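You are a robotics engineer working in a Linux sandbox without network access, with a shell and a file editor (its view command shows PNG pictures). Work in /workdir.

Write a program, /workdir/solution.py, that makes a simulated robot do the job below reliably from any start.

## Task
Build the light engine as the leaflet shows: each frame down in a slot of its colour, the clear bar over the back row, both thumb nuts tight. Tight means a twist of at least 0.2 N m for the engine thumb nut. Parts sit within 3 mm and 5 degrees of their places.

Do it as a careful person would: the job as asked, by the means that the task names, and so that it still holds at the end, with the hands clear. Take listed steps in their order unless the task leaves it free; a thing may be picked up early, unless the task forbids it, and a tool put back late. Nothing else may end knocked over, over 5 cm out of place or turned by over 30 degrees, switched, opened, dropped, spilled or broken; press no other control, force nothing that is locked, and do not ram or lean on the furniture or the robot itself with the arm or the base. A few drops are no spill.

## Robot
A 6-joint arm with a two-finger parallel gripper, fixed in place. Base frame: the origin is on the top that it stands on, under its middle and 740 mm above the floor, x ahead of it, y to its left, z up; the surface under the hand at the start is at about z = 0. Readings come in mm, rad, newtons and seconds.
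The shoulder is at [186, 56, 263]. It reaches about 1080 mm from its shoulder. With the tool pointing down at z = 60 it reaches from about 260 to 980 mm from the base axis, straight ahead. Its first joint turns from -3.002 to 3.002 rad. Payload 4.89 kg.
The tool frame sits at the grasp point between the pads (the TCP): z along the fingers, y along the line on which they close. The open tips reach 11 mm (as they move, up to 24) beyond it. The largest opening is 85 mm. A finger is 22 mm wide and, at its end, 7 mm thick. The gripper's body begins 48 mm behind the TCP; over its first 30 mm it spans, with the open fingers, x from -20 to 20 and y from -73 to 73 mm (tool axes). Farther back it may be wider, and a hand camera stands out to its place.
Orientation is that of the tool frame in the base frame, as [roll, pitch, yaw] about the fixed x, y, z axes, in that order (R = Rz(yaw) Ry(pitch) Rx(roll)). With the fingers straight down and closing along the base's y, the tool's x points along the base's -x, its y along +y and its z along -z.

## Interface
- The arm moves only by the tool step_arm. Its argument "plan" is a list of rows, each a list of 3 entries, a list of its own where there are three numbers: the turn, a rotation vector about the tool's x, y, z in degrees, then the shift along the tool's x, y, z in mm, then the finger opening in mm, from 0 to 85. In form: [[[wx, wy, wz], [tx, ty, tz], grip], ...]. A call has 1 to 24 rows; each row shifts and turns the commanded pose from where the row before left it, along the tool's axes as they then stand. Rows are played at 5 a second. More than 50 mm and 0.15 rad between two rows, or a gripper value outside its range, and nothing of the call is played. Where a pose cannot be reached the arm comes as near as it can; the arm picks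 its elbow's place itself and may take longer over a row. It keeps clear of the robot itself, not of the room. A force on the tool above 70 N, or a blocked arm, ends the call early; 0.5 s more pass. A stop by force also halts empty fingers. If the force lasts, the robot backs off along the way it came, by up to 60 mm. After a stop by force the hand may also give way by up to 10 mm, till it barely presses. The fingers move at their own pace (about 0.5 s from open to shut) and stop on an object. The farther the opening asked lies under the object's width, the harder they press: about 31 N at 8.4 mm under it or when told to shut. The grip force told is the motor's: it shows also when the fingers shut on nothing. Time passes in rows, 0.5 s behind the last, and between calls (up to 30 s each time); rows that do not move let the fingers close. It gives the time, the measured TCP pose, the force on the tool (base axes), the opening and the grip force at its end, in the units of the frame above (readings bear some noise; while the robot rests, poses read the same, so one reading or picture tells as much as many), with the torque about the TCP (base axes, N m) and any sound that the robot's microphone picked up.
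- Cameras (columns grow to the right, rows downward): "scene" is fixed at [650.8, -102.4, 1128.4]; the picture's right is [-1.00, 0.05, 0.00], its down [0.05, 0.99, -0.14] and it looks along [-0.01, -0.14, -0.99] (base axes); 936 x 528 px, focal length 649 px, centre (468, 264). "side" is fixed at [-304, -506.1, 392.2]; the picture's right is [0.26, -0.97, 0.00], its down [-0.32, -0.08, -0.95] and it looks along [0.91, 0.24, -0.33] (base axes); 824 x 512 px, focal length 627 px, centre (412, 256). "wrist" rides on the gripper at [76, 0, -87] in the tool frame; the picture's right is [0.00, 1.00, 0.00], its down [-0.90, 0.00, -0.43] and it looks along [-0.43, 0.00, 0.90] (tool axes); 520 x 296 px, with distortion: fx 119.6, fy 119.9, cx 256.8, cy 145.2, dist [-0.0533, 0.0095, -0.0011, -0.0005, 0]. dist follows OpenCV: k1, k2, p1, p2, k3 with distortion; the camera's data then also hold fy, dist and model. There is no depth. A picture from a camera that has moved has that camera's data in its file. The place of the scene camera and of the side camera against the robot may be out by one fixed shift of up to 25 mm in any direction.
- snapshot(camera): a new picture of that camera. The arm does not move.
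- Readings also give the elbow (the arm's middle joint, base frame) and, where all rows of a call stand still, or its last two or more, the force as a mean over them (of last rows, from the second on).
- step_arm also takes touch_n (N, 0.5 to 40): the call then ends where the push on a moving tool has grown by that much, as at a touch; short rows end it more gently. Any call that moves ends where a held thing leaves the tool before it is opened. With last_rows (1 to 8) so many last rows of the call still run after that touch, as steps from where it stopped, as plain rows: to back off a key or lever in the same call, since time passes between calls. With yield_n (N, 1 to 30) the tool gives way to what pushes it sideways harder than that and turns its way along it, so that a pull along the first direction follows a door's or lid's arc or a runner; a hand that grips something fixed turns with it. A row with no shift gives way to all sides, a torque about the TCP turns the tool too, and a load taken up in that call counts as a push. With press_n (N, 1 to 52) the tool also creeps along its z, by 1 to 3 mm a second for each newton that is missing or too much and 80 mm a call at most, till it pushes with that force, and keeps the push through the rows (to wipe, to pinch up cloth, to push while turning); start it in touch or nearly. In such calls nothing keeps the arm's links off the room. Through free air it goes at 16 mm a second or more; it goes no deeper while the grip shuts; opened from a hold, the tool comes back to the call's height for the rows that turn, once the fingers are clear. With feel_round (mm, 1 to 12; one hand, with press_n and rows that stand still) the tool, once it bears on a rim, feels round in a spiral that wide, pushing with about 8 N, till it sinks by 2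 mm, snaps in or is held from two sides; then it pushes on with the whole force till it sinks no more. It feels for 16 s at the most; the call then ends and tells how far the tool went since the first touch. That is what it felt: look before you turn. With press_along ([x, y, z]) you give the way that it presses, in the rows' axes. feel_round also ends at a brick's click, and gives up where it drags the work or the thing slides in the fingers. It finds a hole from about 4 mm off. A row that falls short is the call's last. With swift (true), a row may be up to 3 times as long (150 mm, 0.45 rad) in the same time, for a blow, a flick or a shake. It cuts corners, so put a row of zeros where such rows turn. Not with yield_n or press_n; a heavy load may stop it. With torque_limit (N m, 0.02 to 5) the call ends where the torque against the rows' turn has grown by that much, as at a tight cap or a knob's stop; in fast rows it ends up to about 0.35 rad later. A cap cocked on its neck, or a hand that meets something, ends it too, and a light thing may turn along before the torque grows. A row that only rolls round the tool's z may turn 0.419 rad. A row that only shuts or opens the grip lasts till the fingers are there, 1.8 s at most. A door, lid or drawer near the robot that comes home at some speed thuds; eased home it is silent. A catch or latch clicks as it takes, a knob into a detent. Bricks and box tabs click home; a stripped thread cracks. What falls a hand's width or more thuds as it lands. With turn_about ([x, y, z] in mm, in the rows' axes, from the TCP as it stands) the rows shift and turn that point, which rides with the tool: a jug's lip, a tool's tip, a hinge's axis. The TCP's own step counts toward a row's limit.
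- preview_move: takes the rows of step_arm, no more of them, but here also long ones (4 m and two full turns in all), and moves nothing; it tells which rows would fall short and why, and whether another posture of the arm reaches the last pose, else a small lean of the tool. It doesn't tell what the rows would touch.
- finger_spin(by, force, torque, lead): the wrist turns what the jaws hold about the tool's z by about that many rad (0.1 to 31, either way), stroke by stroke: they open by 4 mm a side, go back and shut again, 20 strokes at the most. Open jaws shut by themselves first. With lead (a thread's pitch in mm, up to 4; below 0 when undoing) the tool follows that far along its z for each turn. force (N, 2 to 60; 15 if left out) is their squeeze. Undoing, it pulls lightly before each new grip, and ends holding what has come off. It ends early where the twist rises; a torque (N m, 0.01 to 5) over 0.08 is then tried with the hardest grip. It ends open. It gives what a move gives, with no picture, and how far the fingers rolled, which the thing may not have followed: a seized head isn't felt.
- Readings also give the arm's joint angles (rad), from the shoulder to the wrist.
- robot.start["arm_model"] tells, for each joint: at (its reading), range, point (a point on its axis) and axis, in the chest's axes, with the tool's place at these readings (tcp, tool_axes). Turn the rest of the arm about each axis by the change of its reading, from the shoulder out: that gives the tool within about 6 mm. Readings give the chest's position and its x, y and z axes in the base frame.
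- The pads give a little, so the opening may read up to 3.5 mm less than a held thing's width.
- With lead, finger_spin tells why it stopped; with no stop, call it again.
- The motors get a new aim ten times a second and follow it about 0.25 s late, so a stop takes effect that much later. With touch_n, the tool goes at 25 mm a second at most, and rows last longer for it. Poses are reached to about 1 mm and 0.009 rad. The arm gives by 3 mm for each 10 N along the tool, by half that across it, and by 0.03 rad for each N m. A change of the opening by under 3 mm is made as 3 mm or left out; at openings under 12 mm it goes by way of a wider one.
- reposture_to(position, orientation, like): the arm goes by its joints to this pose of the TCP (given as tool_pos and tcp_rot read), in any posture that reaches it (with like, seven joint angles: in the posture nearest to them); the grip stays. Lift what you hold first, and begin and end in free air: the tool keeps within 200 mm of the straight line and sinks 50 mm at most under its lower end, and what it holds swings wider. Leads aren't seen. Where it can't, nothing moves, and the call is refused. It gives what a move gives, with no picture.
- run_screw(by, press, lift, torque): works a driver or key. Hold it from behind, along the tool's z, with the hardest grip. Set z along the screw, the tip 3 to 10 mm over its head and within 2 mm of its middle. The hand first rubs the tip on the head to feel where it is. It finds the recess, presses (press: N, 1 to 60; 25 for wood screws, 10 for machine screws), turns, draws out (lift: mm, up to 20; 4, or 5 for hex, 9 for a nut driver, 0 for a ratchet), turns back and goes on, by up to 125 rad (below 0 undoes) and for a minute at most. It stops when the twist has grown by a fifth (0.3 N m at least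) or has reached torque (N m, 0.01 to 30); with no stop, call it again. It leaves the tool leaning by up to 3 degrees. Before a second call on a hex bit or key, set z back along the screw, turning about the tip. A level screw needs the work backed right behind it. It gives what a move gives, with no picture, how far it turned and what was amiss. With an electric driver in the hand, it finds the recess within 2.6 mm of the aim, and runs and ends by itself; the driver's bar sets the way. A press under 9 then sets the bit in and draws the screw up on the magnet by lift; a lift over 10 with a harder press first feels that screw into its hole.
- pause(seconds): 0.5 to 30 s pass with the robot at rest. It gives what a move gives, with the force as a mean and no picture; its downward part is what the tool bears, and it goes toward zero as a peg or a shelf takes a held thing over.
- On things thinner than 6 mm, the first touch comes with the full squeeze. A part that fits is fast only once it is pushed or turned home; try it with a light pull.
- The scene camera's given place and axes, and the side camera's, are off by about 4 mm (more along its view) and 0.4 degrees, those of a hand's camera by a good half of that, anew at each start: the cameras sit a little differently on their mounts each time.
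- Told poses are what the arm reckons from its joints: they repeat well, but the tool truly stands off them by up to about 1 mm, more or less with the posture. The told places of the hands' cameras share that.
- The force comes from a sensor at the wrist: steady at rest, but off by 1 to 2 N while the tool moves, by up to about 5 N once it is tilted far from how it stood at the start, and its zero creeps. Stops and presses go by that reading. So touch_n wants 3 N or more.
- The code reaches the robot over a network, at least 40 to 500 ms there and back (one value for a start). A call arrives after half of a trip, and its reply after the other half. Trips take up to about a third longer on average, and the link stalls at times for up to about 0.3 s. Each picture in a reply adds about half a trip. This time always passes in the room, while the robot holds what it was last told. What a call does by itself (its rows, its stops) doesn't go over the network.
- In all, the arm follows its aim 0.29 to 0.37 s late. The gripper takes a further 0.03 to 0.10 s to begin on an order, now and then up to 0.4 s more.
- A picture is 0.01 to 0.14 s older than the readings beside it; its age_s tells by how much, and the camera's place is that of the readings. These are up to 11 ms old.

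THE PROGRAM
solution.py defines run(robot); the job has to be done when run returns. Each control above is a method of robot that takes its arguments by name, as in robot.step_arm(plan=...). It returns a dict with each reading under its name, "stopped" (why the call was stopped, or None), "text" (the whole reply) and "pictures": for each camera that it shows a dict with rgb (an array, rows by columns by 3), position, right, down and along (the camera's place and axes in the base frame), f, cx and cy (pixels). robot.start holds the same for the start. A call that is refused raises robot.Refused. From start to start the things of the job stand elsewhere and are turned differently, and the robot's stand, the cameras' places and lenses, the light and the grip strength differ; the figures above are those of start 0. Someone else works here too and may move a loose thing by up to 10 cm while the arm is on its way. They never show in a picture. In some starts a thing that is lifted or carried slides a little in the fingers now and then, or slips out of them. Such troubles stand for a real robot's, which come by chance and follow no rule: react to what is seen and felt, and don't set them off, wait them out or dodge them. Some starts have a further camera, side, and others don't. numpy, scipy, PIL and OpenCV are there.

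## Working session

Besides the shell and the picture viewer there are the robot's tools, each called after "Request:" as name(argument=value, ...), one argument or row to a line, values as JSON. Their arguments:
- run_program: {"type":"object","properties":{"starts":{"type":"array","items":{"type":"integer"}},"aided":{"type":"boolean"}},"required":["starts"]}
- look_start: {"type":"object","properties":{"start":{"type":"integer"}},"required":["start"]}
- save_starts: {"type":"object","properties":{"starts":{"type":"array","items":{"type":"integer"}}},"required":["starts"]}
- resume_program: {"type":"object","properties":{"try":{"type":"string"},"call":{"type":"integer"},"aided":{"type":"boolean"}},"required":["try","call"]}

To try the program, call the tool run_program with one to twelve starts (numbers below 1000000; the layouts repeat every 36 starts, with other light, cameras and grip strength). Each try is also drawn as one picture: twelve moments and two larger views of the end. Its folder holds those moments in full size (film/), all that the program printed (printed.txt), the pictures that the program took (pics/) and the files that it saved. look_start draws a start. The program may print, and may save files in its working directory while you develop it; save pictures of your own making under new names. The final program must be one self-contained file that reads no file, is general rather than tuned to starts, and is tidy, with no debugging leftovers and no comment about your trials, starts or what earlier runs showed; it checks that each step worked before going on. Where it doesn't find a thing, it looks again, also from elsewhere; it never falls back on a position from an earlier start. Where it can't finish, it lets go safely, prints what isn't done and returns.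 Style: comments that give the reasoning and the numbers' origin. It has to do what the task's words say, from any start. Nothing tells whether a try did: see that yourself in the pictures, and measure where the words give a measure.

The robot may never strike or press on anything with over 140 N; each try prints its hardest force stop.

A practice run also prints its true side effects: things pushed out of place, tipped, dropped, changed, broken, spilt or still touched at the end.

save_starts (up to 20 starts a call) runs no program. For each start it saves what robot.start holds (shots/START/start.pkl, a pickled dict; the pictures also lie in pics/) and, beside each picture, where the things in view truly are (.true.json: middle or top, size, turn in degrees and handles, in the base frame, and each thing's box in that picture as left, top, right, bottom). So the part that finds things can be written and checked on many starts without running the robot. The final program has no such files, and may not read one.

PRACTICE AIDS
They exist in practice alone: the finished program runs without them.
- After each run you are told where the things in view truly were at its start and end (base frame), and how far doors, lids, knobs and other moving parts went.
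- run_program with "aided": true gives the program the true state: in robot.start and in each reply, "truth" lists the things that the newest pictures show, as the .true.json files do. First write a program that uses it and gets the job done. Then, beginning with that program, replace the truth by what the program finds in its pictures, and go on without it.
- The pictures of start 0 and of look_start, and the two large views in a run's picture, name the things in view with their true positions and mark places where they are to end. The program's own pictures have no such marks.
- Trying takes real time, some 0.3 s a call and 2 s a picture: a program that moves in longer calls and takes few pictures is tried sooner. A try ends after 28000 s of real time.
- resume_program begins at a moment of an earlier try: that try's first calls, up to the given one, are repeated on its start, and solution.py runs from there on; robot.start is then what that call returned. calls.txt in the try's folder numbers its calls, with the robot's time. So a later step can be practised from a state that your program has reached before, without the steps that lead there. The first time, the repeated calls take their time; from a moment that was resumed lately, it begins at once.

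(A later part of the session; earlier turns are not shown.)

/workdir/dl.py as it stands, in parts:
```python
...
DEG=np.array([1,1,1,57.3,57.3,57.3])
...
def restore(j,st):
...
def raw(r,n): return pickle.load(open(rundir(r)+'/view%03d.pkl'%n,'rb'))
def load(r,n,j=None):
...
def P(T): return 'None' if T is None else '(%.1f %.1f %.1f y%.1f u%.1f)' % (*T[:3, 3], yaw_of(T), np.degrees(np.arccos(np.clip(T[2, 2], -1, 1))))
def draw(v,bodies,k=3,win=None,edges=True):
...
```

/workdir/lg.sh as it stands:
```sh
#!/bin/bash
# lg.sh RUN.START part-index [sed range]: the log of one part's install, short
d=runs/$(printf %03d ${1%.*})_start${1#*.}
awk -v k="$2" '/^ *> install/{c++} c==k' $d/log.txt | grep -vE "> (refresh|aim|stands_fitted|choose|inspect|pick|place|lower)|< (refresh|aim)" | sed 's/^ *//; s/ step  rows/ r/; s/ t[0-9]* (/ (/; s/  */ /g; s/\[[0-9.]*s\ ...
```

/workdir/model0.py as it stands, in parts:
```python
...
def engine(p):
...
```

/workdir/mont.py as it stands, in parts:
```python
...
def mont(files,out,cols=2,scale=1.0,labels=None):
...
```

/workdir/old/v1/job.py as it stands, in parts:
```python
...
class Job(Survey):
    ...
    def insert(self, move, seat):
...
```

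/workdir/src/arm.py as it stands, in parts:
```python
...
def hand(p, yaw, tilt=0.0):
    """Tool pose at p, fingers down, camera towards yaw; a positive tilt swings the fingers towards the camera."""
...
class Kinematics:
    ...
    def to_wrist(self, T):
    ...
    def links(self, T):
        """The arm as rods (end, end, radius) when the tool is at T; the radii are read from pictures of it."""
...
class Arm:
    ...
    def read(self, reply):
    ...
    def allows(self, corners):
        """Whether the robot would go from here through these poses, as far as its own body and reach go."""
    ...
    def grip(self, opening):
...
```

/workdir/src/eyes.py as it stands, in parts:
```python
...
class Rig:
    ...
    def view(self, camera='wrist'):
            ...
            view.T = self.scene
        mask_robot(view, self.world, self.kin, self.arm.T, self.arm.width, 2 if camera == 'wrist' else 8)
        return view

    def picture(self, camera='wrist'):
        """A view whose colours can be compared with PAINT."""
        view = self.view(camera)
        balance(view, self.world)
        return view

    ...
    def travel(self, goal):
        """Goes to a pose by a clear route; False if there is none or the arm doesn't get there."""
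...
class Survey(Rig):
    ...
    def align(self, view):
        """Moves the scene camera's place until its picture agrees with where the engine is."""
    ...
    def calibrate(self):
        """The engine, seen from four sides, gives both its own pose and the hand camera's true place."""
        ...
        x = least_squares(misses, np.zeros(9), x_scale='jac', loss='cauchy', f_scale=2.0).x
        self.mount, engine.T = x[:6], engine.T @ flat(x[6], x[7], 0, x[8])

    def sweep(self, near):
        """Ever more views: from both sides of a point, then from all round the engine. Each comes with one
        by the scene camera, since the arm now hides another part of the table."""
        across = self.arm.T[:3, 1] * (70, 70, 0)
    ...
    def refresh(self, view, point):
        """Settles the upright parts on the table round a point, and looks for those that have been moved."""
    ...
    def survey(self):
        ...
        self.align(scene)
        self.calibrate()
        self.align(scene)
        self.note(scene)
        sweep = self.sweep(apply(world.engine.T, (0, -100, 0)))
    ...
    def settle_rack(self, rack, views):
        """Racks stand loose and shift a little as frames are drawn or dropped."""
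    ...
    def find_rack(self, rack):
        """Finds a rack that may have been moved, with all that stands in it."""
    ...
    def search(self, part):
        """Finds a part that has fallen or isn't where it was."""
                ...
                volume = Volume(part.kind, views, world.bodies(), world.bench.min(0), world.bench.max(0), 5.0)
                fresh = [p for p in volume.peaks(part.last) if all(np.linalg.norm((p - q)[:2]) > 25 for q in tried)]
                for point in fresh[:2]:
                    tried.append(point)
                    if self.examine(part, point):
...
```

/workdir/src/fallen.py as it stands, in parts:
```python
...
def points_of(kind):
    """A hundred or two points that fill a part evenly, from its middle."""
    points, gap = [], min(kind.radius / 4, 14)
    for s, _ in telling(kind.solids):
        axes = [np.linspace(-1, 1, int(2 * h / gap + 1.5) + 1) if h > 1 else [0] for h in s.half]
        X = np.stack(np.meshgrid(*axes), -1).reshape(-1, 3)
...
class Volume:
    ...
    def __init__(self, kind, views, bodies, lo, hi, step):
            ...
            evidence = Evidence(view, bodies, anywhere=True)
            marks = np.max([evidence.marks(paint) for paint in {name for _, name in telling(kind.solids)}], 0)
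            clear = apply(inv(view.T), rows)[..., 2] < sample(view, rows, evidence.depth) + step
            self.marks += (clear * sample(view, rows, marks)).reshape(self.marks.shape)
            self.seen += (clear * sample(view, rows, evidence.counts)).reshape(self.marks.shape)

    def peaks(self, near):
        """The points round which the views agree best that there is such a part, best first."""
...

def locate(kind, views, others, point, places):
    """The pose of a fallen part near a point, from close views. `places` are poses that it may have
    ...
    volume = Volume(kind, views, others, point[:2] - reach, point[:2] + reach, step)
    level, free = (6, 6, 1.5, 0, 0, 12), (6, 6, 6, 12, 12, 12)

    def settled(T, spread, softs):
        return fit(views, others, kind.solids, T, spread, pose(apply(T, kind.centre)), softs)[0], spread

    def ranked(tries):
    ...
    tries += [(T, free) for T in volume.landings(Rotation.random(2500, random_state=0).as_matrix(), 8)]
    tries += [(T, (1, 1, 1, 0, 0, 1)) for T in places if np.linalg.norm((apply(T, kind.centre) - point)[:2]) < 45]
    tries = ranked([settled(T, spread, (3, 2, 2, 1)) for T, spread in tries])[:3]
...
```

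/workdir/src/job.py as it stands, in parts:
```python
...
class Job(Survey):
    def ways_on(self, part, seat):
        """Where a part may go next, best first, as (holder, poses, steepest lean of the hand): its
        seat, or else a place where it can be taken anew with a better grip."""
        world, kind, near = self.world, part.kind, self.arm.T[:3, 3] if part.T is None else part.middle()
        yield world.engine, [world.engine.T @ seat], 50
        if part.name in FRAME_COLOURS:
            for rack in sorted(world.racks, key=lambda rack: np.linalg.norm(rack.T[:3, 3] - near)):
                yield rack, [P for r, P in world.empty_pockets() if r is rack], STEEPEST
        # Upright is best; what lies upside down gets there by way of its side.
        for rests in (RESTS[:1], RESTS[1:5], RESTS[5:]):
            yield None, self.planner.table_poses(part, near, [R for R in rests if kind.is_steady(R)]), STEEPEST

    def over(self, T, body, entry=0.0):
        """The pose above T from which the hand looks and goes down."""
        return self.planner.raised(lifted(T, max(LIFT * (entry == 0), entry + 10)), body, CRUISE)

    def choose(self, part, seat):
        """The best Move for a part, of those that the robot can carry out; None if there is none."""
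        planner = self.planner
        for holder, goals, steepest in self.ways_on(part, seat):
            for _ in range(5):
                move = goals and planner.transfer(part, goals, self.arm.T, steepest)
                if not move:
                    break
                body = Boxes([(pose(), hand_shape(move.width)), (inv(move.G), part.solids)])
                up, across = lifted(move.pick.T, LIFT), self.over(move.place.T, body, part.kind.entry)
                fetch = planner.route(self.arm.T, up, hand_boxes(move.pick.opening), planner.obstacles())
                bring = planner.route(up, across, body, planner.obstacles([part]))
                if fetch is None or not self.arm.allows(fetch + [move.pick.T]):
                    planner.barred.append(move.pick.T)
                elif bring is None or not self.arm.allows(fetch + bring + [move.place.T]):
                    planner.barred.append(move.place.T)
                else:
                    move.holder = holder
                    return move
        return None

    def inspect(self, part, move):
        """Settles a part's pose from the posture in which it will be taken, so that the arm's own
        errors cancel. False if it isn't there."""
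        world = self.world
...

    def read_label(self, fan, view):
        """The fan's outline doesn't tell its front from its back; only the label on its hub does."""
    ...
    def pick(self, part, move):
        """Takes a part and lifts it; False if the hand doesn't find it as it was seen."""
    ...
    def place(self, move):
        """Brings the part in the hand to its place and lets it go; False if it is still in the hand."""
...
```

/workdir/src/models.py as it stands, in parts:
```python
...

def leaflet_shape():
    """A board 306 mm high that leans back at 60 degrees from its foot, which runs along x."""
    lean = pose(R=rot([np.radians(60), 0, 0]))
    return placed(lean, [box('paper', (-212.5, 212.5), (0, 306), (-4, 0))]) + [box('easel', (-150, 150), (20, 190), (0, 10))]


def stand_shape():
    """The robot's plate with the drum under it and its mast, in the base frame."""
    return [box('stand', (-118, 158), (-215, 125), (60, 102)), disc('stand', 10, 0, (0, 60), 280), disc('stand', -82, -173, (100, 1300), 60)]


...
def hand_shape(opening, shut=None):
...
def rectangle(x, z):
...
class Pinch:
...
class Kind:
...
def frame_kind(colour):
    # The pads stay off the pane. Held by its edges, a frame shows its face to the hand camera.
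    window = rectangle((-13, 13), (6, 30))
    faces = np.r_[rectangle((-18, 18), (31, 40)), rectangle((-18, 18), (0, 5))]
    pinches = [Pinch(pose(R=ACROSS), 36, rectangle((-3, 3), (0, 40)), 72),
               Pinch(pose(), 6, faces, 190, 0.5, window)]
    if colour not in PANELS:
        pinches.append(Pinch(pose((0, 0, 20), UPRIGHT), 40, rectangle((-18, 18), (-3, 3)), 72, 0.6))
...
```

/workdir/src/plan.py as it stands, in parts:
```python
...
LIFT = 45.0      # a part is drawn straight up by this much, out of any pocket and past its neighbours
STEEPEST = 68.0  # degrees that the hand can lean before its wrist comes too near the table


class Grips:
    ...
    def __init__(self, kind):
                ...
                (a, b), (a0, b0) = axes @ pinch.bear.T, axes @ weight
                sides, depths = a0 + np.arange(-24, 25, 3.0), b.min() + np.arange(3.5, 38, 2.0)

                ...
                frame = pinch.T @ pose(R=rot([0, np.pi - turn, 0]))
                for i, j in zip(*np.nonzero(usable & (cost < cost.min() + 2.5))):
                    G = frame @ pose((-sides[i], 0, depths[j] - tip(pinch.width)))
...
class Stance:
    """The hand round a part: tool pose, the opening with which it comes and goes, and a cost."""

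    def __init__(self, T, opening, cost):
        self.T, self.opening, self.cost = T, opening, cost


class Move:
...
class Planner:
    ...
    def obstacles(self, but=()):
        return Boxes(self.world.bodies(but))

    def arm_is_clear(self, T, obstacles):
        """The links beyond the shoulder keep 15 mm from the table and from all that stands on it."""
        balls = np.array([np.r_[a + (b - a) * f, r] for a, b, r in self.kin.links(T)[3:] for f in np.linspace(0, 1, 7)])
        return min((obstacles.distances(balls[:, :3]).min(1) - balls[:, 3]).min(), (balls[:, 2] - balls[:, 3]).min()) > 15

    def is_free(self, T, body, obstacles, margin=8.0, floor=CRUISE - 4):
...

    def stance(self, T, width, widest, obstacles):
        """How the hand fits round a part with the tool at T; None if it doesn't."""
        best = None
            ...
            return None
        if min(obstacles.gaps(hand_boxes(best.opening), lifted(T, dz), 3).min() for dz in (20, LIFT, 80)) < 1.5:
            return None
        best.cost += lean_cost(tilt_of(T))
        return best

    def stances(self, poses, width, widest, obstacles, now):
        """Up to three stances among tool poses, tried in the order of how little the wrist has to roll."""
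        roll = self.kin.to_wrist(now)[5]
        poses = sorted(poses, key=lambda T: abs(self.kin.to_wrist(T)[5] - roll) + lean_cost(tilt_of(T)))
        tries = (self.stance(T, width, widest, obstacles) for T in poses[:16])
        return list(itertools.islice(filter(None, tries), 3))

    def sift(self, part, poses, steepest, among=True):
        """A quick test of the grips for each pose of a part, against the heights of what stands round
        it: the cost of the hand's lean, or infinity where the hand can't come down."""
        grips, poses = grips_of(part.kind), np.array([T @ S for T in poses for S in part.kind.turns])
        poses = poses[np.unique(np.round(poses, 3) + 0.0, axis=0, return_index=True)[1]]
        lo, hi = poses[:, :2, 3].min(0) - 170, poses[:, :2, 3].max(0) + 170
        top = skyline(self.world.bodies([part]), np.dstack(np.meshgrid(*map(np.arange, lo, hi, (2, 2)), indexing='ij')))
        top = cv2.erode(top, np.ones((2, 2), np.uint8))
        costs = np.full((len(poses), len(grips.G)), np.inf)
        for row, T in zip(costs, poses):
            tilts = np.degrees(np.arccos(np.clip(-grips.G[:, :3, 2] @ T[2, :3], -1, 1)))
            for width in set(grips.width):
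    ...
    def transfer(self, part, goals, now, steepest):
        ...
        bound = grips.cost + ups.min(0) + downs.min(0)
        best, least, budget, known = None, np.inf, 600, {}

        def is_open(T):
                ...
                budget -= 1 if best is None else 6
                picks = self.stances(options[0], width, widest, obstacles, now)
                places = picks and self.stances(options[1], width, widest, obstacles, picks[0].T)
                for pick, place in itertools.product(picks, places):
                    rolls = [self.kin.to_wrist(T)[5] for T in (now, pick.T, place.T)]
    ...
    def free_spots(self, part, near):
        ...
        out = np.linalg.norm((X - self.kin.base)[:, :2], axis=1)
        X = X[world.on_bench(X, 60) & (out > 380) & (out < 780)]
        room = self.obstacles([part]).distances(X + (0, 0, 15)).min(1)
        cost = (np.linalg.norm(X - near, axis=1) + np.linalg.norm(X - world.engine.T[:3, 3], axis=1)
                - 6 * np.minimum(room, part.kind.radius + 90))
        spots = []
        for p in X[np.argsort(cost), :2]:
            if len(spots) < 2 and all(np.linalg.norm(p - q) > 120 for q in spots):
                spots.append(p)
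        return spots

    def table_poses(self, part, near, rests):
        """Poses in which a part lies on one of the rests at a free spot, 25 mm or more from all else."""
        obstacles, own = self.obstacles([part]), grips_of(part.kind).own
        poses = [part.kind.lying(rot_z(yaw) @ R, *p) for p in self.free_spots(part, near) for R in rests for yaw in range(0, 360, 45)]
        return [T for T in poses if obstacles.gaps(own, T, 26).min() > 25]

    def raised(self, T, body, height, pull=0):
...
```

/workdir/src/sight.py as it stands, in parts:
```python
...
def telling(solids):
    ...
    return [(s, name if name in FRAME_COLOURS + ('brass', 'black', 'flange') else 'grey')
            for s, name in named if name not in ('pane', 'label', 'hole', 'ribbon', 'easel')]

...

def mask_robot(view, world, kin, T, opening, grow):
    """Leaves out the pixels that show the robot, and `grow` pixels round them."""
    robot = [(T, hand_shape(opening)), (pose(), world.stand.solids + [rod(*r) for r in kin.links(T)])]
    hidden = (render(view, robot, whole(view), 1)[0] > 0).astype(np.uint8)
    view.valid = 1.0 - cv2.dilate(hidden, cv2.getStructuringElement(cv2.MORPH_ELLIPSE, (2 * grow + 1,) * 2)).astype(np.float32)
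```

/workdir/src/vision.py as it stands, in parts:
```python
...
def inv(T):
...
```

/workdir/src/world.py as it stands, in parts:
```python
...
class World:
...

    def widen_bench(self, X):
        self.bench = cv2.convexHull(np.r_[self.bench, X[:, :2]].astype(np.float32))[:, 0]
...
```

View /workdir/v/a.png

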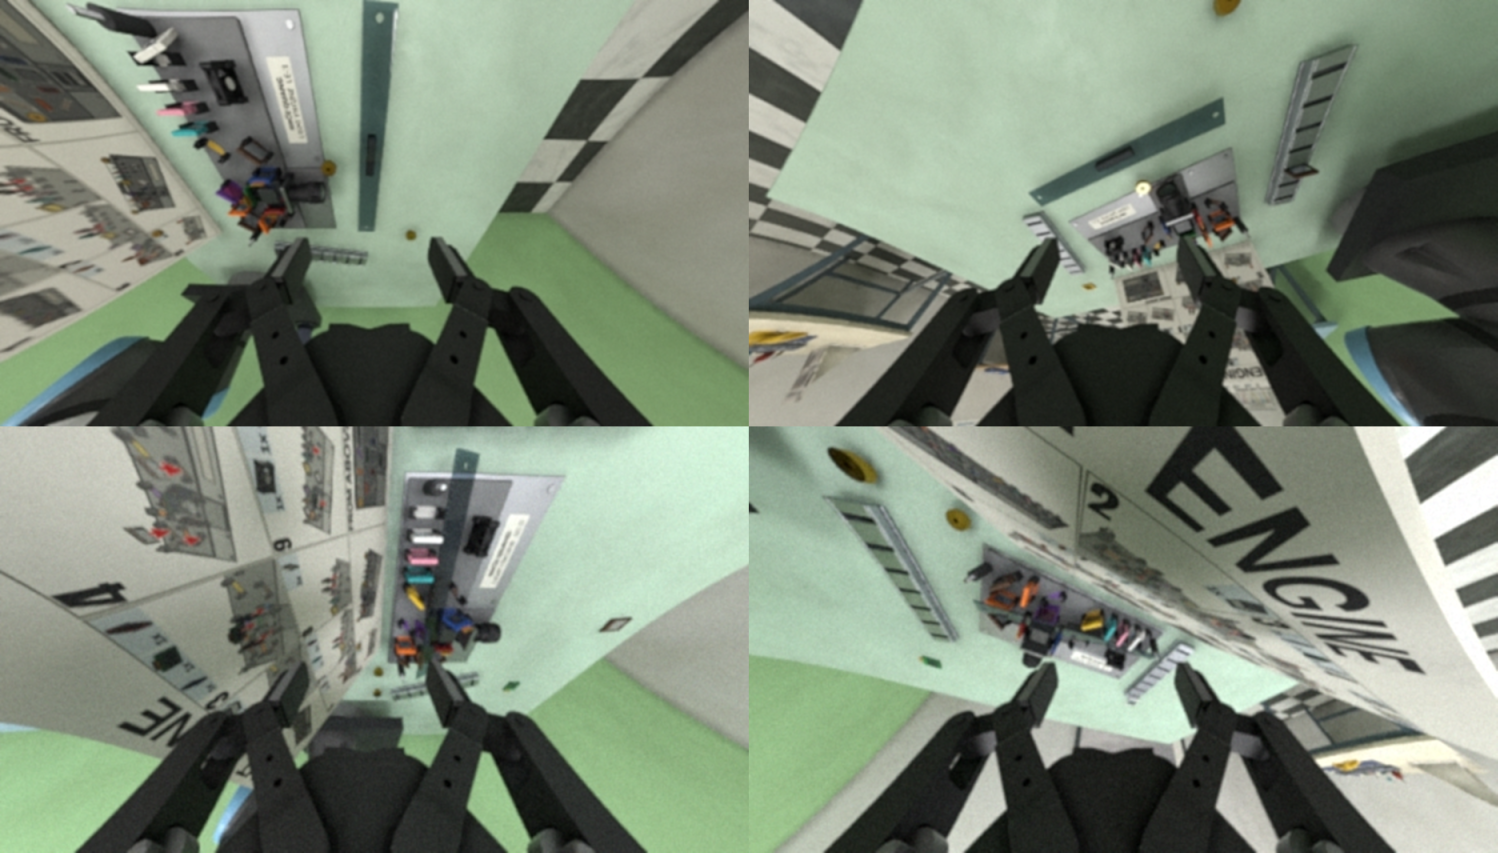

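```bash
cd /workdir && export OMP_NUM_THREADS=1 OPENBLAS_NUM_THREADS=1 && cat > tt.py <<'E'
from dl import *
j,v=load('24.9',313);w=j.world;k=j.kin
L=Boxes([(w.leaflet.T,w.leaflet.solids)])
for T in (hand((498,115.5,170.6),146,-35.3),hand((425,96.7,183.4),146.4,-35.6),v.T@inv(j.arm.T@pose())@j.arm.T*0+j.arm.T):
    print(P(T),[round((L.distances(np.array([a+(b-a)*f for f in np.linspace(0,1,30)])).min()-r)) for a,b,r in k.links(T)],L.gaps(hand_boxes(85),T,60).min())
ims=[]
for r in ('24.9','24.0','24.12','24.25'):
    j,v=load(r,13);w=j.world;st=raw(r,13)['state']
    views=[]
    for n in range(1,14):
        j.robot.picture=None;d=raw(r,n)
        restore(j,d['state']);j.mount=st['mount'];j.scene=st['scene'];w.leaflet.T=None;j.robot.picture=d['picture'];v=j.view(d['camera'])
        if n<=5: views.append(v)
    restore(j,st);T0=w.leaflet.T;o=w.bodies([w.leaflet])
    T=fit(views,o,w.leaflet.solids[:1],T0,(15,15,0,0,0,4),softs=(3,2,1.5,1))[0]
    T2=fit(views,o,w.leaflet.solids[:1],T,(15,15,10,5,0,4),softs=(2,1.5,1,1))[0]
    print(r,P(T0),P(T),P(T2),offset(T,T2)*DEG)
    if r in('24.9','24.0'): ims+=[cv2.resize(draw(v,[(T,w.leaflet.solids[:1])],2),(780,444)) for v in views[1:]]
mont(ims,'v/a.png',4,0.6)
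E
python3 tt.py; sed -n '/^> install/,$p' runs/024_start10/log.txt | grep -A45 "DROPPED fan" | grep -E "presence|choose M|to5|w[0-9]+.[0-9] *$" | tail -12 | cut -c1-150
```

```text
(498.0 115.5 170.6 y146.0 u144.7) [290, 297, 318, 429, 71, 72, 119, 52] 13.93012849868305
(425.0 96.7 183.4 y146.4 u144.4) [290, 297, 324, 485, 146, 148, 148, 58] 19.54822932637091
(482.9 65.3 87.7 y56.1 u145.0) [290, 296, 278, 352, 19, 18, 73, 43] 17.37832832205932
24.9 (625.8 -90.3 -0.0 y-0.9 u0.0) (630.9 -91.2 -0.0 y2.3 u0.0) (627.9 -87.7 -11.9 y2.5 u0.9) [ -2.87   3.59 -11.88  -0.94   0.04   0.18]
24.0 (628.6 -553.7 0.0 y176.0 u0.0) (639.3 -545.6 0.0 y175.7 u0.0) (638.8 -543.7 0.6 y175.6 u7.2) [ 0.58 -1.82  0.64 -7.15 -0.54 -0.13]
24.12 (583.4 -141.2 -0.0 y0.0 u0.0) (584.9 -136.3 -0.0 y0.8 u0.0) (581.0 -132.1 -8.1 y-0.4 u1.0) [-3.89  4.27 -8.07 -1.01  0.01 -1.22]
24.25 (594.0 -542.2 -0.0 y-176.1 u0.0) (599.7 -532.4 -0.0 y-175.7 u0.0) (601.6 -531.6 -0.7 y-175.9 u0.6) [-2.02 -0.66 -0.68 -0.61  0.05 -0.19]
        #1766 step  rows4 t2614 (745.3 -167.6 116.6 y94.1 u164.9) F [0.6 0.3 1.4] w85.2    
        #1769 step  rows16 t2618 (755.0 -162.6 79.6 y-146.3 u165.0) F [ 0.3 -0.3 -0.5] w85.2    
        #1772 step  rows1 t2620 (755.1 -161.0 103.4 y-146.3 u165.0) F [ 1.2  0.  -0.8] w85.2    
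        #1773 step  rows24 t2626 (738.1 -167.3 100.8 y27.3 u168.1) F [ 1.2  0.5 -0.1] w85.2    
        #1774 step  rows3 t2627 (735.5 -168.3 103.6 y4.0 u164.8) F [0.7 0.3 0.3] w85.2    
        #1775 step  rows1 t2628 (736.9 -168.3 78.9 y3.6 u165.2) F [0.5 0.3 1.2] w85.2    
        = presence (771.2 -159.0 6.0 y104.9 u90.0) 3.41
    < choose Move(w40 (772.8 -158.6 27.8 y14.9 u135.0) o54 -> (662.5 -291.3 53.7 y89.9 u135.0) o54 engine) [2.5s]
      #1779 step  rows1 t2639 (736.8 -168.1 79.0 y3.6 u165.1) F [0.6 0.5 1.2] w54.4    
      #1781 step  rows1 t2640 (736.7 -168.3 97.5 y3.7 u165.1) F [0.8 0.9 0.4] w54.4    
      #1782 step  rows5 t2641 (772.4 -158.3 98.1 y14.9 u135.1) F [0.7 2.4 1.7] w54.4    
      #1783 step  rows1 t2642 (773.3 -159.4 80.9 y14.9 u134.9) F [0.6 2.1 2.1] w54.4    
```

View /workdir/v/a.png

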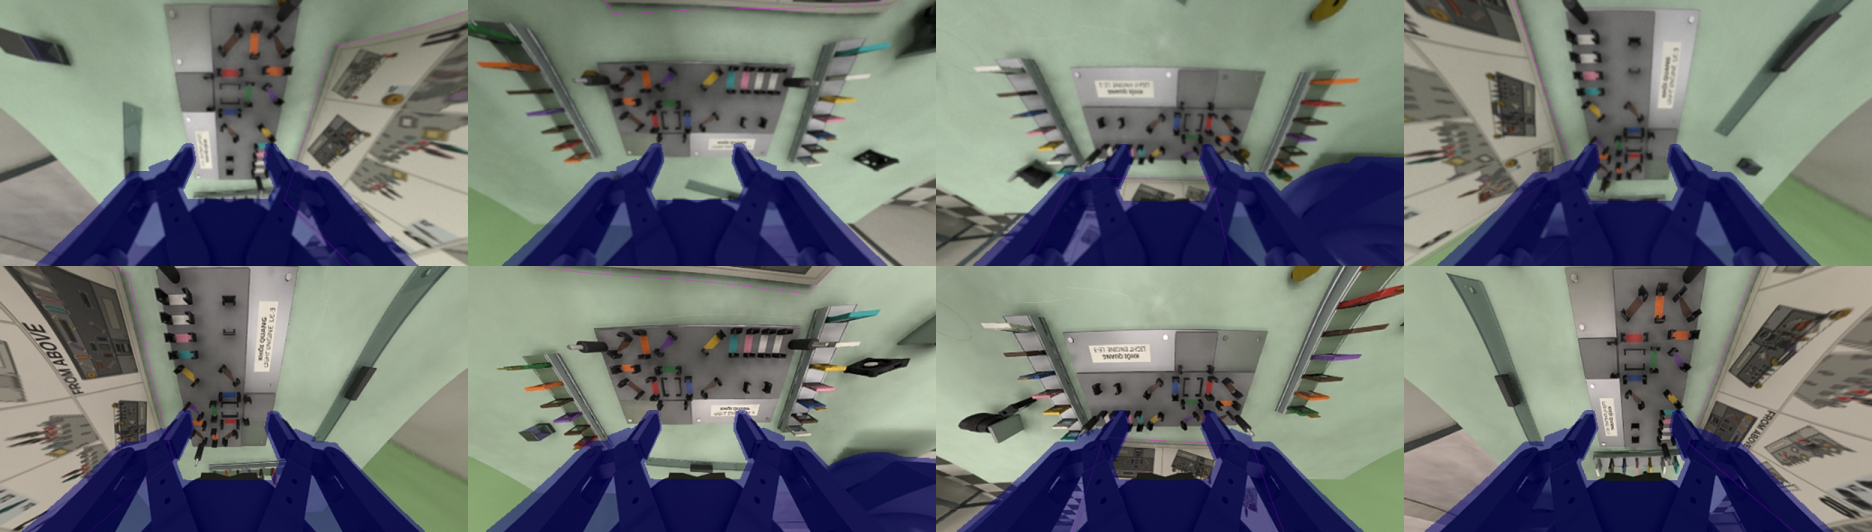

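```bash
cd /workdir && export OMP_NUM_THREADS=1 OPENBLAS_NUM_THREADS=1 && W=140 ./lg.sh 24.10 16 | grep -A7 -E "^#[0-9]+ step to5" | grep -vE "VIEW|advance|search" | sed -n 8,30p; ./lg.sh 24.10 16 | grep VIEW | tr '\n' ' '
```

```text
> after_slip 
--
#1790 step to5 rows12 (776.0 -158.5 28.5 y14.8 u135.1) F [0. 2.5 2.1] w54.4 
#1791 r4 (775.5 -158.0 70.3 y15.0 u135.0) F [0.5 2. 1.1] w54.4 
< pick False 
#1792 r1 (775.5 -158.0 70.2 y15.0 u134.9) F [0.5 1.9 1. ] w85.2 
#1794 r1 (775.6 -158.0 75.5 y15.0 u135.0) F [0.3 1.8 1.4] w85.2 
--
#1826 step to5 rows12 (775.3 -159.0 28.7 y-165.7 u135.2) F [0. 1.6 3. ] w54.4 
#1827 r4 (774.5 -158.4 69.5 y-165.5 u135.0) F [0. 1.7 1.5] w54.4 
< pick False 
#1828 r1 (774.5 -158.5 69.5 y-165.5 u135.0) F [0. 1.6 1.3] w85.2 
#1830 r6 (752.4 -92.2 181.2 y-165.5 u179.9) F [ 0.6 -0.6 -0.1] w85.2 
--
#1859 step to5 rows12 (763.5 -161.2 27.1 y15.0 u157.5) F [0.6 0.4 2.1] w54.4 
#1860 r1 (763.5 -161.1 27.3 y15.0 u157.5) F [0.5 0.3 2.1] w40.0 
#1861 step to15 rows9 (763.6 -161.1 72.3 y15.0 u157.6) F [0.5 0.8 0.6] w40.0 
< pick True 
#1863 r9 (764.5 -161.2 312.9 y15.0 u157.5) F [0.1 0.4 0.8] w40.0 
#1864 r24 (809.0 -8.4 305.0 y-164.4 u123.2) F [-0.3 2.1 2.8] w40.0 
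#1865 r7 (826.1 57.7 317.9 y-90.8 u112.6) F [-1.1 2. 3. ] w40.0 
#1866 r8 (826.3 58.0 91.7 y-90.2 u112.5) F [-0.8 2.8 3.3] w40.0 
--
#1745 VIEW 343 wrist #1759 VIEW 344 wrist #1760 VIEW 345 scene #1763 VIEW 346 wrist #1764 VIEW 347 scene #1767 VIEW 348 wrist #1770 VIEW 349 wrist #1776 VIEW 350 wrist #1784 VIEW 351 wrist #1796 VIEW 352 wrist #1797 VIEW 353 scene #1800 VIEW 354 wrist #1801 VIEW 355 scene #1804 VIEW 356 wrist #1807 VIEW 357 wrist #1810 VIEW 358 wrist #1819 VIEW 359 wrist #1831 VIEW 360 wrist #1832 VIEW 361 scene #1835 VIEW 362 wrist #1836 VIEW 363 scene #1839 VIEW 364 wrist #1842 VIEW 365 wrist #1846 VIEW 366 wrist #1854 VIEW 367 wrist #1867 VIEW 368 wrist #1880 VIEW 369 wrist #1885 VIEW 370 wrist #1890 VIEW 371 wrist #1904 VIEW 372 wrist #1911 VIEW 373 wrist 
```

```bash
cd /workdir && W=150 ./lg.sh 24.10 16 | grep -B6 -E "^#(1790|1826) " | grep -vE "VIEW|advance|search"; python3 - <<'E'
import re,glob,numpy as np
rows=[]
for f in glob.glob('runs/02[134]_*/log.txt'):
    goal=None
    for l in open(f):
        if m:=re.search(r'> pick .*Move\(w(\d+) \((\S+) (\S+) (\S+) y\S+ u(\S+)\)',l): goal=np.array(m.groups()[1:],float)
        elif goal is not None and (m:=re.search(r'step to5 rows\d+ t\d+ \((\S+) (\S+) (\S+) ',l)):
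            if 'STOP' not in l: rows.append([*(np.array(m.groups(),float)-goal[:3]),180-goal[3]])
            goal=None
R=np.array(rows)
for name,s in (('vertical',R[:,3]<10),('lean',R[:,3]>=10)): print(name,s.sum(),R[s,:3].mean(0).round(2),R[s,:3].std(0).round(2),np.abs(R[s,:3]).max(0))
E
```

```text
= label -1.00
< read_label True 
< inspect True 
< choose Move(w40 (774.8 -158.2 25.6 y15.3 u135.0) o54 -> (662.6 -289.2 55.8 y89.9 u135.0) o54 engine) 
#1788 r1 (774.6 -157.9 82.4 y15.5 u134.9) F [0. 2.2 1.5] w54.4 
#1789 r1 (774.6 -158.0 70.8 y15.0 u134.9) F [0.5 2.2 2.1] w54.4 
#1790 step to5 rows12 (776.0 -158.5 28.5 y14.8 u135.1) F [0. 2.5 2.1] w54.4 
--
< read_label True 
< inspect True 
< choose Move(w40 (774.4 -158.4 25.4 y-165.0 u135.0) o54 -> (662.6 -289.2 55.8 y-90.1 u135.0) o54 engine) 
#1823 r1 (762.4 -161.1 97.6 y14.9 u157.5) F [0.5 0.9 1. ] w54.4 
#1824 r23 (774.9 -158.5 97.4 y-164.9 u135.0) F [-0.3 1.5 2.2] w54.4 
#1825 r1 (774.3 -158.5 70.7 y-165.5 u134.9) F [0.1 2.1 2.6] w54.4 
#1826 step to5 rows12 (775.3 -159.0 28.7 y-165.7 u135.2) F [0. 1.6 3. ] w54.4 
vertical 231 [-0.   -0.14 -0.02] [0.41 0.44 0.57] [1.3 1.3 2.2]
lean 101 [ 0.05 -0.06  0.13] [0.54 0.42 0.88] [1.4 1.1 5.1]
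```

```bash
cd /workdir && mkdir -p old/v2 && cp src/*.py old/v2/ && python3 - <<'E'
import re
def sub(f,a,b):
    s=open('src/'+f).read(); assert s.count(a)==1,(f,a,s.count(a)); open('src/'+f,'w').write(s.replace(a,b))
# ---- models
sub('models.py','''    lean = pose(R=rot([np.radians(60), 0, 0]))
    return placed(lean, [box('paper', (-212.5, 212.5), (0, 306), (-4, 0))]) + [box('easel', (-150, 150), (20, 190), (0, 10))]
''','''    return placed(pose(R=rot([np.radians(60), 0, 0])), [box('paper', (-212.5, 212.5), (0, 306), (-thick, 0))])
''')
sub('models.py','def leaflet_shape():','def leaflet_shape(thick=4.0):')
sub('models.py','''    """The robot's plate with the drum under it and its mast, in the base frame."""
    return [box('stand', (-118, 158), (-215, 125), (60, 102)), disc('stand', 10, 0, (0, 60), 280), disc('stand', -82, -173, (100, 1300), 60)]
''','''    """The robot's plate with the drum under it, in the base frame."""
    return [box('stand', (-118, 158), (-215, 125), (60, 102)), disc('stand', 10, 0, (0, 60), 280)]


MAST = disc('stand', -82, -173, (100, 1300), 60)    # rises from the plate
''')
sub('models.py','''    # The pads stay off the pane. Held by its edges, a frame shows its face to the hand camera.
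    window = rectangle((-13, 13), (6, 30))
    faces = np.r_[rectangle((-18, 18), (31, 40)), rectangle((-18, 18), (0, 5))]
    pinches = [Pinch(pose(R=ACROSS), 36, rectangle((-3, 3), (0, 40)), 72),
               Pinch(pose(), 6, faces, 190, 0.5, window)]
''','''    # Held by its edges, a frame shows its face to the hand camera. Held by its faces, the pads bear
    # on the rails, behind which the pane lies 1.5 mm deep.
    face = rectangle((-18, 18), (0, 40))
    rails = face[(np.abs(face[:, 0]) > 14) | (np.abs(face[:, 1] - 18) > 12.5)]
    pinches = [Pinch(pose(R=ACROSS), 36, rectangle((-3, 3), (0, 40)), 72), Pinch(pose(), 6, rails, 190, 0.5)]
''')
# ---- sight
sub('sight.py',"('pane', 'label', 'hole', 'ribbon', 'easel')","('pane', 'label', 'hole', 'ribbon')")
sub('sight.py','''def mask_robot(view, world, kin, T, opening, grow):
    """Leaves out the pixels that show the robot, and `grow` pixels round them."""
    robot = [(T, hand_shape(opening)), (pose(), world.stand.solids + [rod(*r) for r in kin.links(T)])]
    hidden = (render(view, robot, whole(view), 1)[0] > 0).astype(np.uint8)
    view.valid = 1.0 - cv2.dilate(hidden, cv2.getStructuringElement(cv2.MORPH_ELLIPSE, (2 * grow + 1,) * 2)).astype(np.float32)''',
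'''def leave_out(view, bodies, grow):
    """From now on the pixels that show these bodies don't count, nor `grow` pixels round them."""
    hidden = (render(view, bodies, whole(view), 1)[0] > 0).astype(np.uint8)
    view.valid = view.valid * (1 - cv2.dilate(hidden, cv2.getStructuringElement(cv2.MORPH_ELLIPSE, (2 * grow + 1,) * 2)))''')
# ---- eyes
sub('eyes.py','''        mask_robot(view, self.world, self.kin, self.arm.T, self.arm.width, 2 if camera == 'wrist' else 8)
        return view
''','''        arm = stand_shape() + [MAST] + [rod(*link) for link in self.kin.links(self.arm.T)]
        leave_out(view, [(self.arm.T, hand_shape(self.arm.width)), (pose(), arm)], 2 if camera == 'wrist' else 8)
        return view
''')
sub('eyes.py','''        """A view whose colours can be compared with PAINT."""
        view = self.view(camera)
        balance(view, self.world)
''','''        """A view for seeking things: its colours can be compared with PAINT, and the parts that are
        printed on the leaflet don't count."""
        view, leaflet = self.view(camera), self.world.leaflet
        if leaflet.T is not None:
            leave_out(view, [(leaflet.T, leaflet.solids)], 3)
        balance(view, self.world)
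''')
sub('eyes.py','''        self.mount, engine.T = x[:6], engine.T @ flat(x[6], x[7], 0, x[8])
''','''        self.mount, engine.T = x[:6], engine.T @ flat(x[6], x[7], 0, x[8])
        for view in views:
            view.T = nudged(view.T, self.mount)
        return views
''')
sub('eyes.py','''        self.calibrate()
        self.align(scene)
''','''        views = self.calibrate()
        self.align(scene)
        if world.leaflet.T is not None:
            world.leaflet.T = fit(views + [scene], world.bodies([world.leaflet]), world.leaflet.solids, world.leaflet.T,
                                  (15, 15, 0, 0, 0, 4), softs=(3, 2, 1.5, 1))[0]
''')
sub('eyes.py','''                fresh = [p for p in volume.peaks(part.last) if all(np.linalg.norm((p - q)[:2]) > 25 for q in tried)]
''','''                fresh = [p for p in volume.peaks(part.last)
                         if not world.behind_leaflet(p) and all(np.linalg.norm((p - q)[:2]) > 25 for q in tried)]
''')
sub('world.py','''    def widen_bench(self, X):''','''    def behind_leaflet(self, point):
        return self.leaflet.T is not None and np.all(np.abs(apply(inv(self.leaflet.T), point)[:2] - (0, 200)) < (230, 200))

    def widen_bench(self, X):''')
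# ---- fallen
sub('fallen.py','''            marks = np.max([evidence.marks(paint) for paint in {name for _, name in telling(kind.solids)}], 0)
''','''            marks = np.max([evidence.marks(paint) for paint in {name for _, name in telling(kind.solids)}], 0)
            if step > 4:
                marks = cv2.dilate(marks, np.ones((3, 3), np.uint8))    # a thin part mustn't slip through a coarse grid
''')
sub('fallen.py','''def locate(kind, views, others, point, places):''','''def rested(kind, T, others):
    """T moved up or down to rest on what lies under it. What rises over a point by more than 4 mm stands beside it."""
    X = apply(T, points_of(kind) + kind.centre)
    sunk = skyline(others, X[:, :2]) - X[:, 2]
    lowest = X[:, 2] < X[:, 2].min() + 2
    return lifted(T, sunk[(sunk < 0) | (lowest & (sunk < 4))].max(initial=-X[:, 2].min()))


def locate(kind, views, others, point, places):''')
sub('fallen.py','''    level, free = (6, 6, 1.5, 0, 0, 12), (6, 6, 6, 12, 12, 12)

    def settled(T, spread, softs):
        return fit(views, others, kind.solids, T, spread, pose(apply(T, kind.centre)), softs)[0], spread
''','''    level, free = (6, 6, 0, 0, 0, 12), (6, 6, 3, 12, 12, 12)

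    def settled(T, spread, softs):
        T = rested(kind, T, others)
        return fit(views, others, kind.solids, T, spread, pose(apply(T, kind.centre)), softs)[0], spread
''')
E
python3 - <<'E'
import sys;sys.path.insert(0,'/workdir/src')
from job import *
for k in (frame_kind('red'),frame_kind('pink'),prism_kind(),lens_kind(),fan_kind(),nut_kind(),bar_kind()):
    p=points_of(k)+k.centre;print(k.name,len(p),p.min(0),p.max(0),k.hull.min(0),k.hull.max(0))
E
```

```text
red 234 [-18.    -3.     0.65] [18.  3. 40.] [-18.  -3.   0.] [18.  3. 50.]
pink 255 [-18.    -3.     0.65] [18.  3. 40.] [-18.  -3.   0.] [18.  3. 40.]
prism 396 [-15.   -15.     0.75] [15.  15.  33.7] [-15. -15.   0.] [15.  15.  34.4]
lens 408 [-26. -31.   0.] [26. 31. 48.] [-26. -31.   0.] [26. 31. 48.]
fan 256 [-20.  -6.   0.] [20.  6. 40.] [-20.   -6.1   0. ] [20.  6. 40.]
nut 420 [-12.67135352 -12.67135352   0.        ] [12.67135352 12.67135352 20.        ] [-12.8 -12.8  -0.1] [12.8 12.8 20.1]
bar 333 [-178.   -19.4    0. ] [178.   19.4  21. ] [-178.   -19.4    0. ] [178.   19.4  21. ]
```

```bash
cd /workdir && python3 - <<'E'
import re
def sub(f,a,b):
    s=open('src/'+f).read(); assert s.count(a)==1,(f,a,s.count(a)); open('src/'+f,'w').write(s.replace(a,b))
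sub('fallen.py',"axes = [np.linspace(-1, 1, int(2 * h / gap + 1.5) + 1) if h > 1 else [0] for h in s.half]","axes = [np.linspace(-1, 1, int(2 * h / gap + 1.5) + 1) for h in s.half]")
sub('fallen.py','"""A hundred or two points that fill a part evenly, from its middle."""','"""A few hundred points that fill a part evenly, from its middle."""')
sub('fallen.py',"    level, free = (6, 6, 0, 0, 0, 12), (6, 6, 3, 12, 12, 12)\n","    level, free, guided = (6, 6, 0, 0, 0, 12), (6, 6, 3, 12, 12, 12), (1, 1, 1, 0, 0, 1)\n")
sub('fallen.py',"        T = rested(kind, T, others)\n        return fit","        T = T if spread is guided else rested(kind, T, others)\n        return fit")
sub('fallen.py',"[(T, (1, 1, 1, 0, 0, 1)) for T in places","[(T, guided) for T in places")

sub('plan.py','''STEEPEST = 68.0  # degrees that the hand can lean before its wrist comes too near the table
''','''STEEPEST = 68.0  # degrees that the hand can lean before its wrist comes too near the table
UP = pose((0, 0, LIFT))
''')
sub('plan.py',"b.min() + np.arange(3.5, 38, 2.0)","b.min() + np.r_[3.5:7.5, 7.5:38:2]")
sub('plan.py',"usable & (cost < cost.min() + 2.5)","usable & (cost < cost.min() + 3.2)")
sub('plan.py','''    """The hand round a part: tool pose, the opening with which it comes and goes, and a cost."""

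    def __init__(self, T, opening, cost):
        self.T, self.opening, self.cost = T, opening, cost
''','''    """The hand round a part: tool pose, the opening with which it comes and goes, and a cost."""

    def __init__(self, T, opening, cost):
        self.T, self.opening, self.cost = T, opening, cost
        self.clear = None    # the pose from which it comes in a straight line, and to which it goes back
''')
sub('plan.py','''        return Boxes(self.world.bodies(but))

    def arm_is_clear(self, T, obstacles):
        """The links beyond the shoulder keep 15 mm from the table and from all that stands on it."""
        balls = np.array([np.r_[a + (b - a) * f, r] for a, b, r in self.kin.links(T)[3:] for f in np.linspace(0, 1, 7)])
        return min((obstacles.distances(balls[:, :3]).min(1) - balls[:, 3]).min(), (balls[:, 2] - balls[:, 3]).min()) > 15
''','''        """All that is known to stand about. The leaflet's prop can't be seen, so the room behind it counts as filled."""
        leaflet = self.world.leaflet
        return Boxes(self.world.bodies(but) + ([] if leaflet.T is None else [(leaflet.T, leaflet_shape(260))]))

    def arm_is_clear(self, T, obstacles):
        """The links beyond the shoulder keep off the mast, and 15 mm from the table and from all that stands on it."""
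        a, b, radius = (np.array(column) for column in zip(*self.kin.links(T)[2:]))
        X = a + (b - a) * np.linspace(0, 1, 9)[:, None, None]
        room = np.minimum(obstacles.distances(X.reshape(-1, 3)).min(1).reshape(9, -1), X[..., 2]) - 15
        return bool(np.all(np.minimum(room, np.linalg.norm((X - MAST.T[:3, 3])[..., :2], axis=2) - MAST.half[0]) > radius))
''')
sub('plan.py','''    def stance(self, T, width, widest, obstacles):
        """How the hand fits round a part with the tool at T; None if it doesn't."""''','''    def stance(self, T, width, widest, obstacles, exits=(UP,)):
        """How the hand fits round a part with the tool at T, coming along one of the exits; None if it doesn't."""''')
sub('plan.py','''        if min(obstacles.gaps(hand_boxes(best.opening), lifted(T, dz), 3).min() for dz in (20, LIFT, 80)) < 1.5:
            return None
        best.cost += lean_cost(tilt_of(T))
        return best

    def stances(self, poses, width, widest, obstacles, now):
        """Up to three stances among tool poses, tried in the order of how little the wrist has to roll."""
        roll = self.kin.to_wrist(now)[5]
        poses = sorted(poses, key=lambda T: abs(self.kin.to_wrist(T)[5] - roll) + lean_cost(tilt_of(T)))
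        tries = (self.stance(T, width, widest, obstacles) for T in poses[:16])
''','''        best.cost += lean_cost(tilt_of(T))
        best.clear = next((E @ T for E in exits if self.gap_along(E, T, hand_boxes(best.opening), obstacles) > 1.5), None)
        return None if best.clear is None else best

    def gap_along(self, E, T, body, obstacles):
        """The least gap that a body keeps as it is shifted from T by E, and then lifted on."""
        way = [pose(f * E[:3, 3]) @ T for f in (0.2, 0.45, 0.7, 1)] + [lifted(E @ T, 35)]
        return min(obstacles.gaps(body, P, 3).min() for P in way)

    def exits(self, part, obstacles):
        """The shifts by which a part is best drawn from where it lies: straight up, unless it would catch on something."""
        slants = [UP] + [pose(rot_z(yaw) @ (aside, 0, LIFT)) for aside in (20, 45) for yaw in range(0, 360, 45)]
        gaps = np.minimum([self.gap_along(E, part.T, grips_of(part.kind).own, obstacles) for E in slants], 0.6)
        return [slants[k] for k in np.argsort(-gaps, kind='stable')[:5] if gaps[k] > gaps.max() - 1]

    def stances(self, poses, now, *how):
        """Up to three stances among tool poses, tried in the order of how little the wrist has to roll."""
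        roll = self.kin.to_wrist(now)[5]
        poses = sorted(poses, key=lambda T: abs(self.kin.to_wrist(T)[5] - roll) + lean_cost(tilt_of(T)))
        tries = (self.stance(T, *how) for T in poses[:16])
''')
sub('plan.py',"        best, least, budget, known = None, np.inf, 600, {}\n","        best, least, budget, known, exits = None, np.inf, 600, {}, self.exits(part, obstacles)\n")
sub('plan.py','''                picks = self.stances(options[0], width, widest, obstacles, now)
                places = picks and self.stances(options[1], width, widest, obstacles, picks[0].T)
''','''                picks = self.stances(options[0], now, width, widest, obstacles, exits)
                places = picks and self.stances(options[1], picks[0].T, width, widest, obstacles)
''')
sub('plan.py','''        cost = (np.linalg.norm(X - near, axis=1) + np.linalg.norm(X - world.engine.T[:3, 3], axis=1)
                - 6 * np.minimum(room, part.kind.radius + 90))
        spots = []
        for p in X[np.argsort(cost), :2]:
            if len(spots) < 2 and all(np.linalg.norm(p - q) > 120 for q in spots):
''','''        cost = (np.linalg.norm(X - near, axis=1) + np.linalg.norm(X - world.engine.T[:3, 3], axis=1)
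                - 15 * np.minimum(room, part.kind.radius + 80))
        spots = []
        for p in X[np.argsort(cost), :2]:
            if len(spots) < 3 and all(np.linalg.norm(p - q) > 120 for q in spots):
''')
sub('plan.py',"(out > 380) & (out < 780)","(out > 400) & (out < 740)")
sub('plan.py','''    def table_poses(self, part, near, rests):
        """Poses in which a part lies on one of the rests at a free spot, 25 mm or more from all else."""
        obstacles, own = self.obstacles([part]), grips_of(part.kind).own
        poses = [part.kind.lying(rot_z(yaw) @ R, *p) for p in self.free_spots(part, near) for R in rests for yaw in range(0, 360, 45)]
        return [T for T in poses if obstacles.gaps(own, T, 26).min() > 25]
''','''    def table_poses(self, part, rests):
        """Poses in which a part lies on one of the rests at a free spot, 25 mm or more from all else."""
        obstacles, own, spots = self.obstacles([part]), grips_of(part.kind).own, self.free_spots(part, part.middle())
        poses = [part.kind.lying(rot_z(yaw) @ R, *p) for p in spots for R in rests for yaw in range(0, 360, 45)]
        return [T for T in poses if obstacles.gaps(own, T, 26).min() > 25]

    def half_way(self, part):
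        """The poses on a part's other steady faces from which the arm can set it upright in one move."""
        grips, obstacles, found = grips_of(part.kind), self.obstacles([part]), []
        poses, uprights = self.table_poses(part, filter(part.kind.is_steady, RESTS[1:])), self.table_poses(part, RESTS[:1])
        if poses and uprights:
            down = self.sift(part, uprights[:1], STEEPEST)[1].min(0)
            for T, up in zip(*self.sift(part, poses, STEEPEST, np.isfinite(down))):
                cost = grips.cost + up + down
                if any(np.isfinite(cost[g]) and self.is_open(T @ grips.G[g], obstacles) for g in np.argsort(cost)[:6]):
                    found.append(T)
        return found
''')
sub('plan.py',"self.table_poses(part, filter(part.kind.is_steady, RESTS[1:]))","self.table_poses(part, [R for R in RESTS[1:] if part.kind.is_steady(R)])")

s=open('src/job.py').read()
a=s.index('    def ways_on'); b=s.index('    def read_label')
s=s[:a]+'''    def ways_on(self, part, seat):
        """Where a part may go next, best first, as (poses, steepest lean of the hand). Only what stands
        upright goes to its seat. What has fallen is first brought onto the bare table, where its height is
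        known exactly and the hand has room to lean, and is then set upright there."""
        planner, up = self.planner, part.T[2, :3]
        if up[2] > 0.99:
            yield [self.world.engine.T @ seat], 50
        elif np.abs(up).max() > 0.97 and apply(part.T, part.kind.hull)[:, 2].min() < 2:
            yield planner.table_poses(part, RESTS[:1]), STEEPEST
            yield planner.half_way(part), STEEPEST
        yield planner.table_poses(part, [part.T[:3, :3]]), STEEPEST

    def over(self, stance, body):
        """The pose from which the hand looks before it goes to a stance."""
        return self.planner.raised(stance.clear, body, CRUISE)

    def choose(self, part, seat):
        """The best Move for a part, of those that the robot can carry out; None if there is none."""
        planner = self.planner
        for goals, steepest in self.ways_on(part, seat):
            for _ in range(6):
                move = goals and planner.transfer(part, goals, self.arm.T, steepest)
                if not move:
                    break
                body = Boxes([(pose(), hand_shape(move.width)), (inv(move.G), part.solids)])
                fetch = planner.route(self.arm.T, move.pick.clear, hand_boxes(move.pick.opening), planner.obstacles())
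                bring = planner.route(move.pick.clear, self.over(move.place, body), body, planner.obstacles([part]))
                if fetch is None or not self.arm.allows(fetch + [move.pick.T]):
                    planner.barred.append(move.pick.T)
                elif bring is None or not self.arm.allows(fetch + bring + [move.place.T]):
                    planner.barred.append(move.place.T)
                else:
                    return move
        return None

    def inspect(self, part, move):
        """Settles a part's pose from the posture in which it will be taken, so that the arm's own
        errors cancel. False if it isn't there."""
        world = self.world
        self.arm.grip(move.pick.opening)
        if not self.travel(self.over(move.pick, self.body())):
            self.planner.barred.append(move.pick.T)
            return False
        view, point = self.picture(), part.middle()
        if part.rack:
            self.settle_rack(part.rack, [view])
        self.refresh(view, point)
        if part.T is None:
            return False
        T, matches = fit([view], world.bodies([part]), part.solids, part.T, (1.5, 1.5, 0, 0, 0, 1.5), pose(part.middle()), (1, 0.5, 0))
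        if presence([view], world.bodies([part]), part.solids, T) > 0.2:
            part.T = T
            return part.name != 'fan' or self.read_label(part, view)
        if part.rack:
            self.find_rack(part.rack)
            point = part.middle()
        part.lose(point, part.tumbled)
        return False

'''+s[b:]
open('src/job.py','w').write(s)
E
grep -n "raised(lifted" src/job.py; sed -n '/def tighten/,/def build/p' src/job.py | head -3
```

```text
78:        self.arm.go(self.planner.raised(lifted(self.arm.T, LIFT), self.body(), 0), 15)
    def tighten(self, nut):
        """Runs a nut down its stud and tightens it."""
        arm, planner, world = self.arm, self.planner, self.world
```

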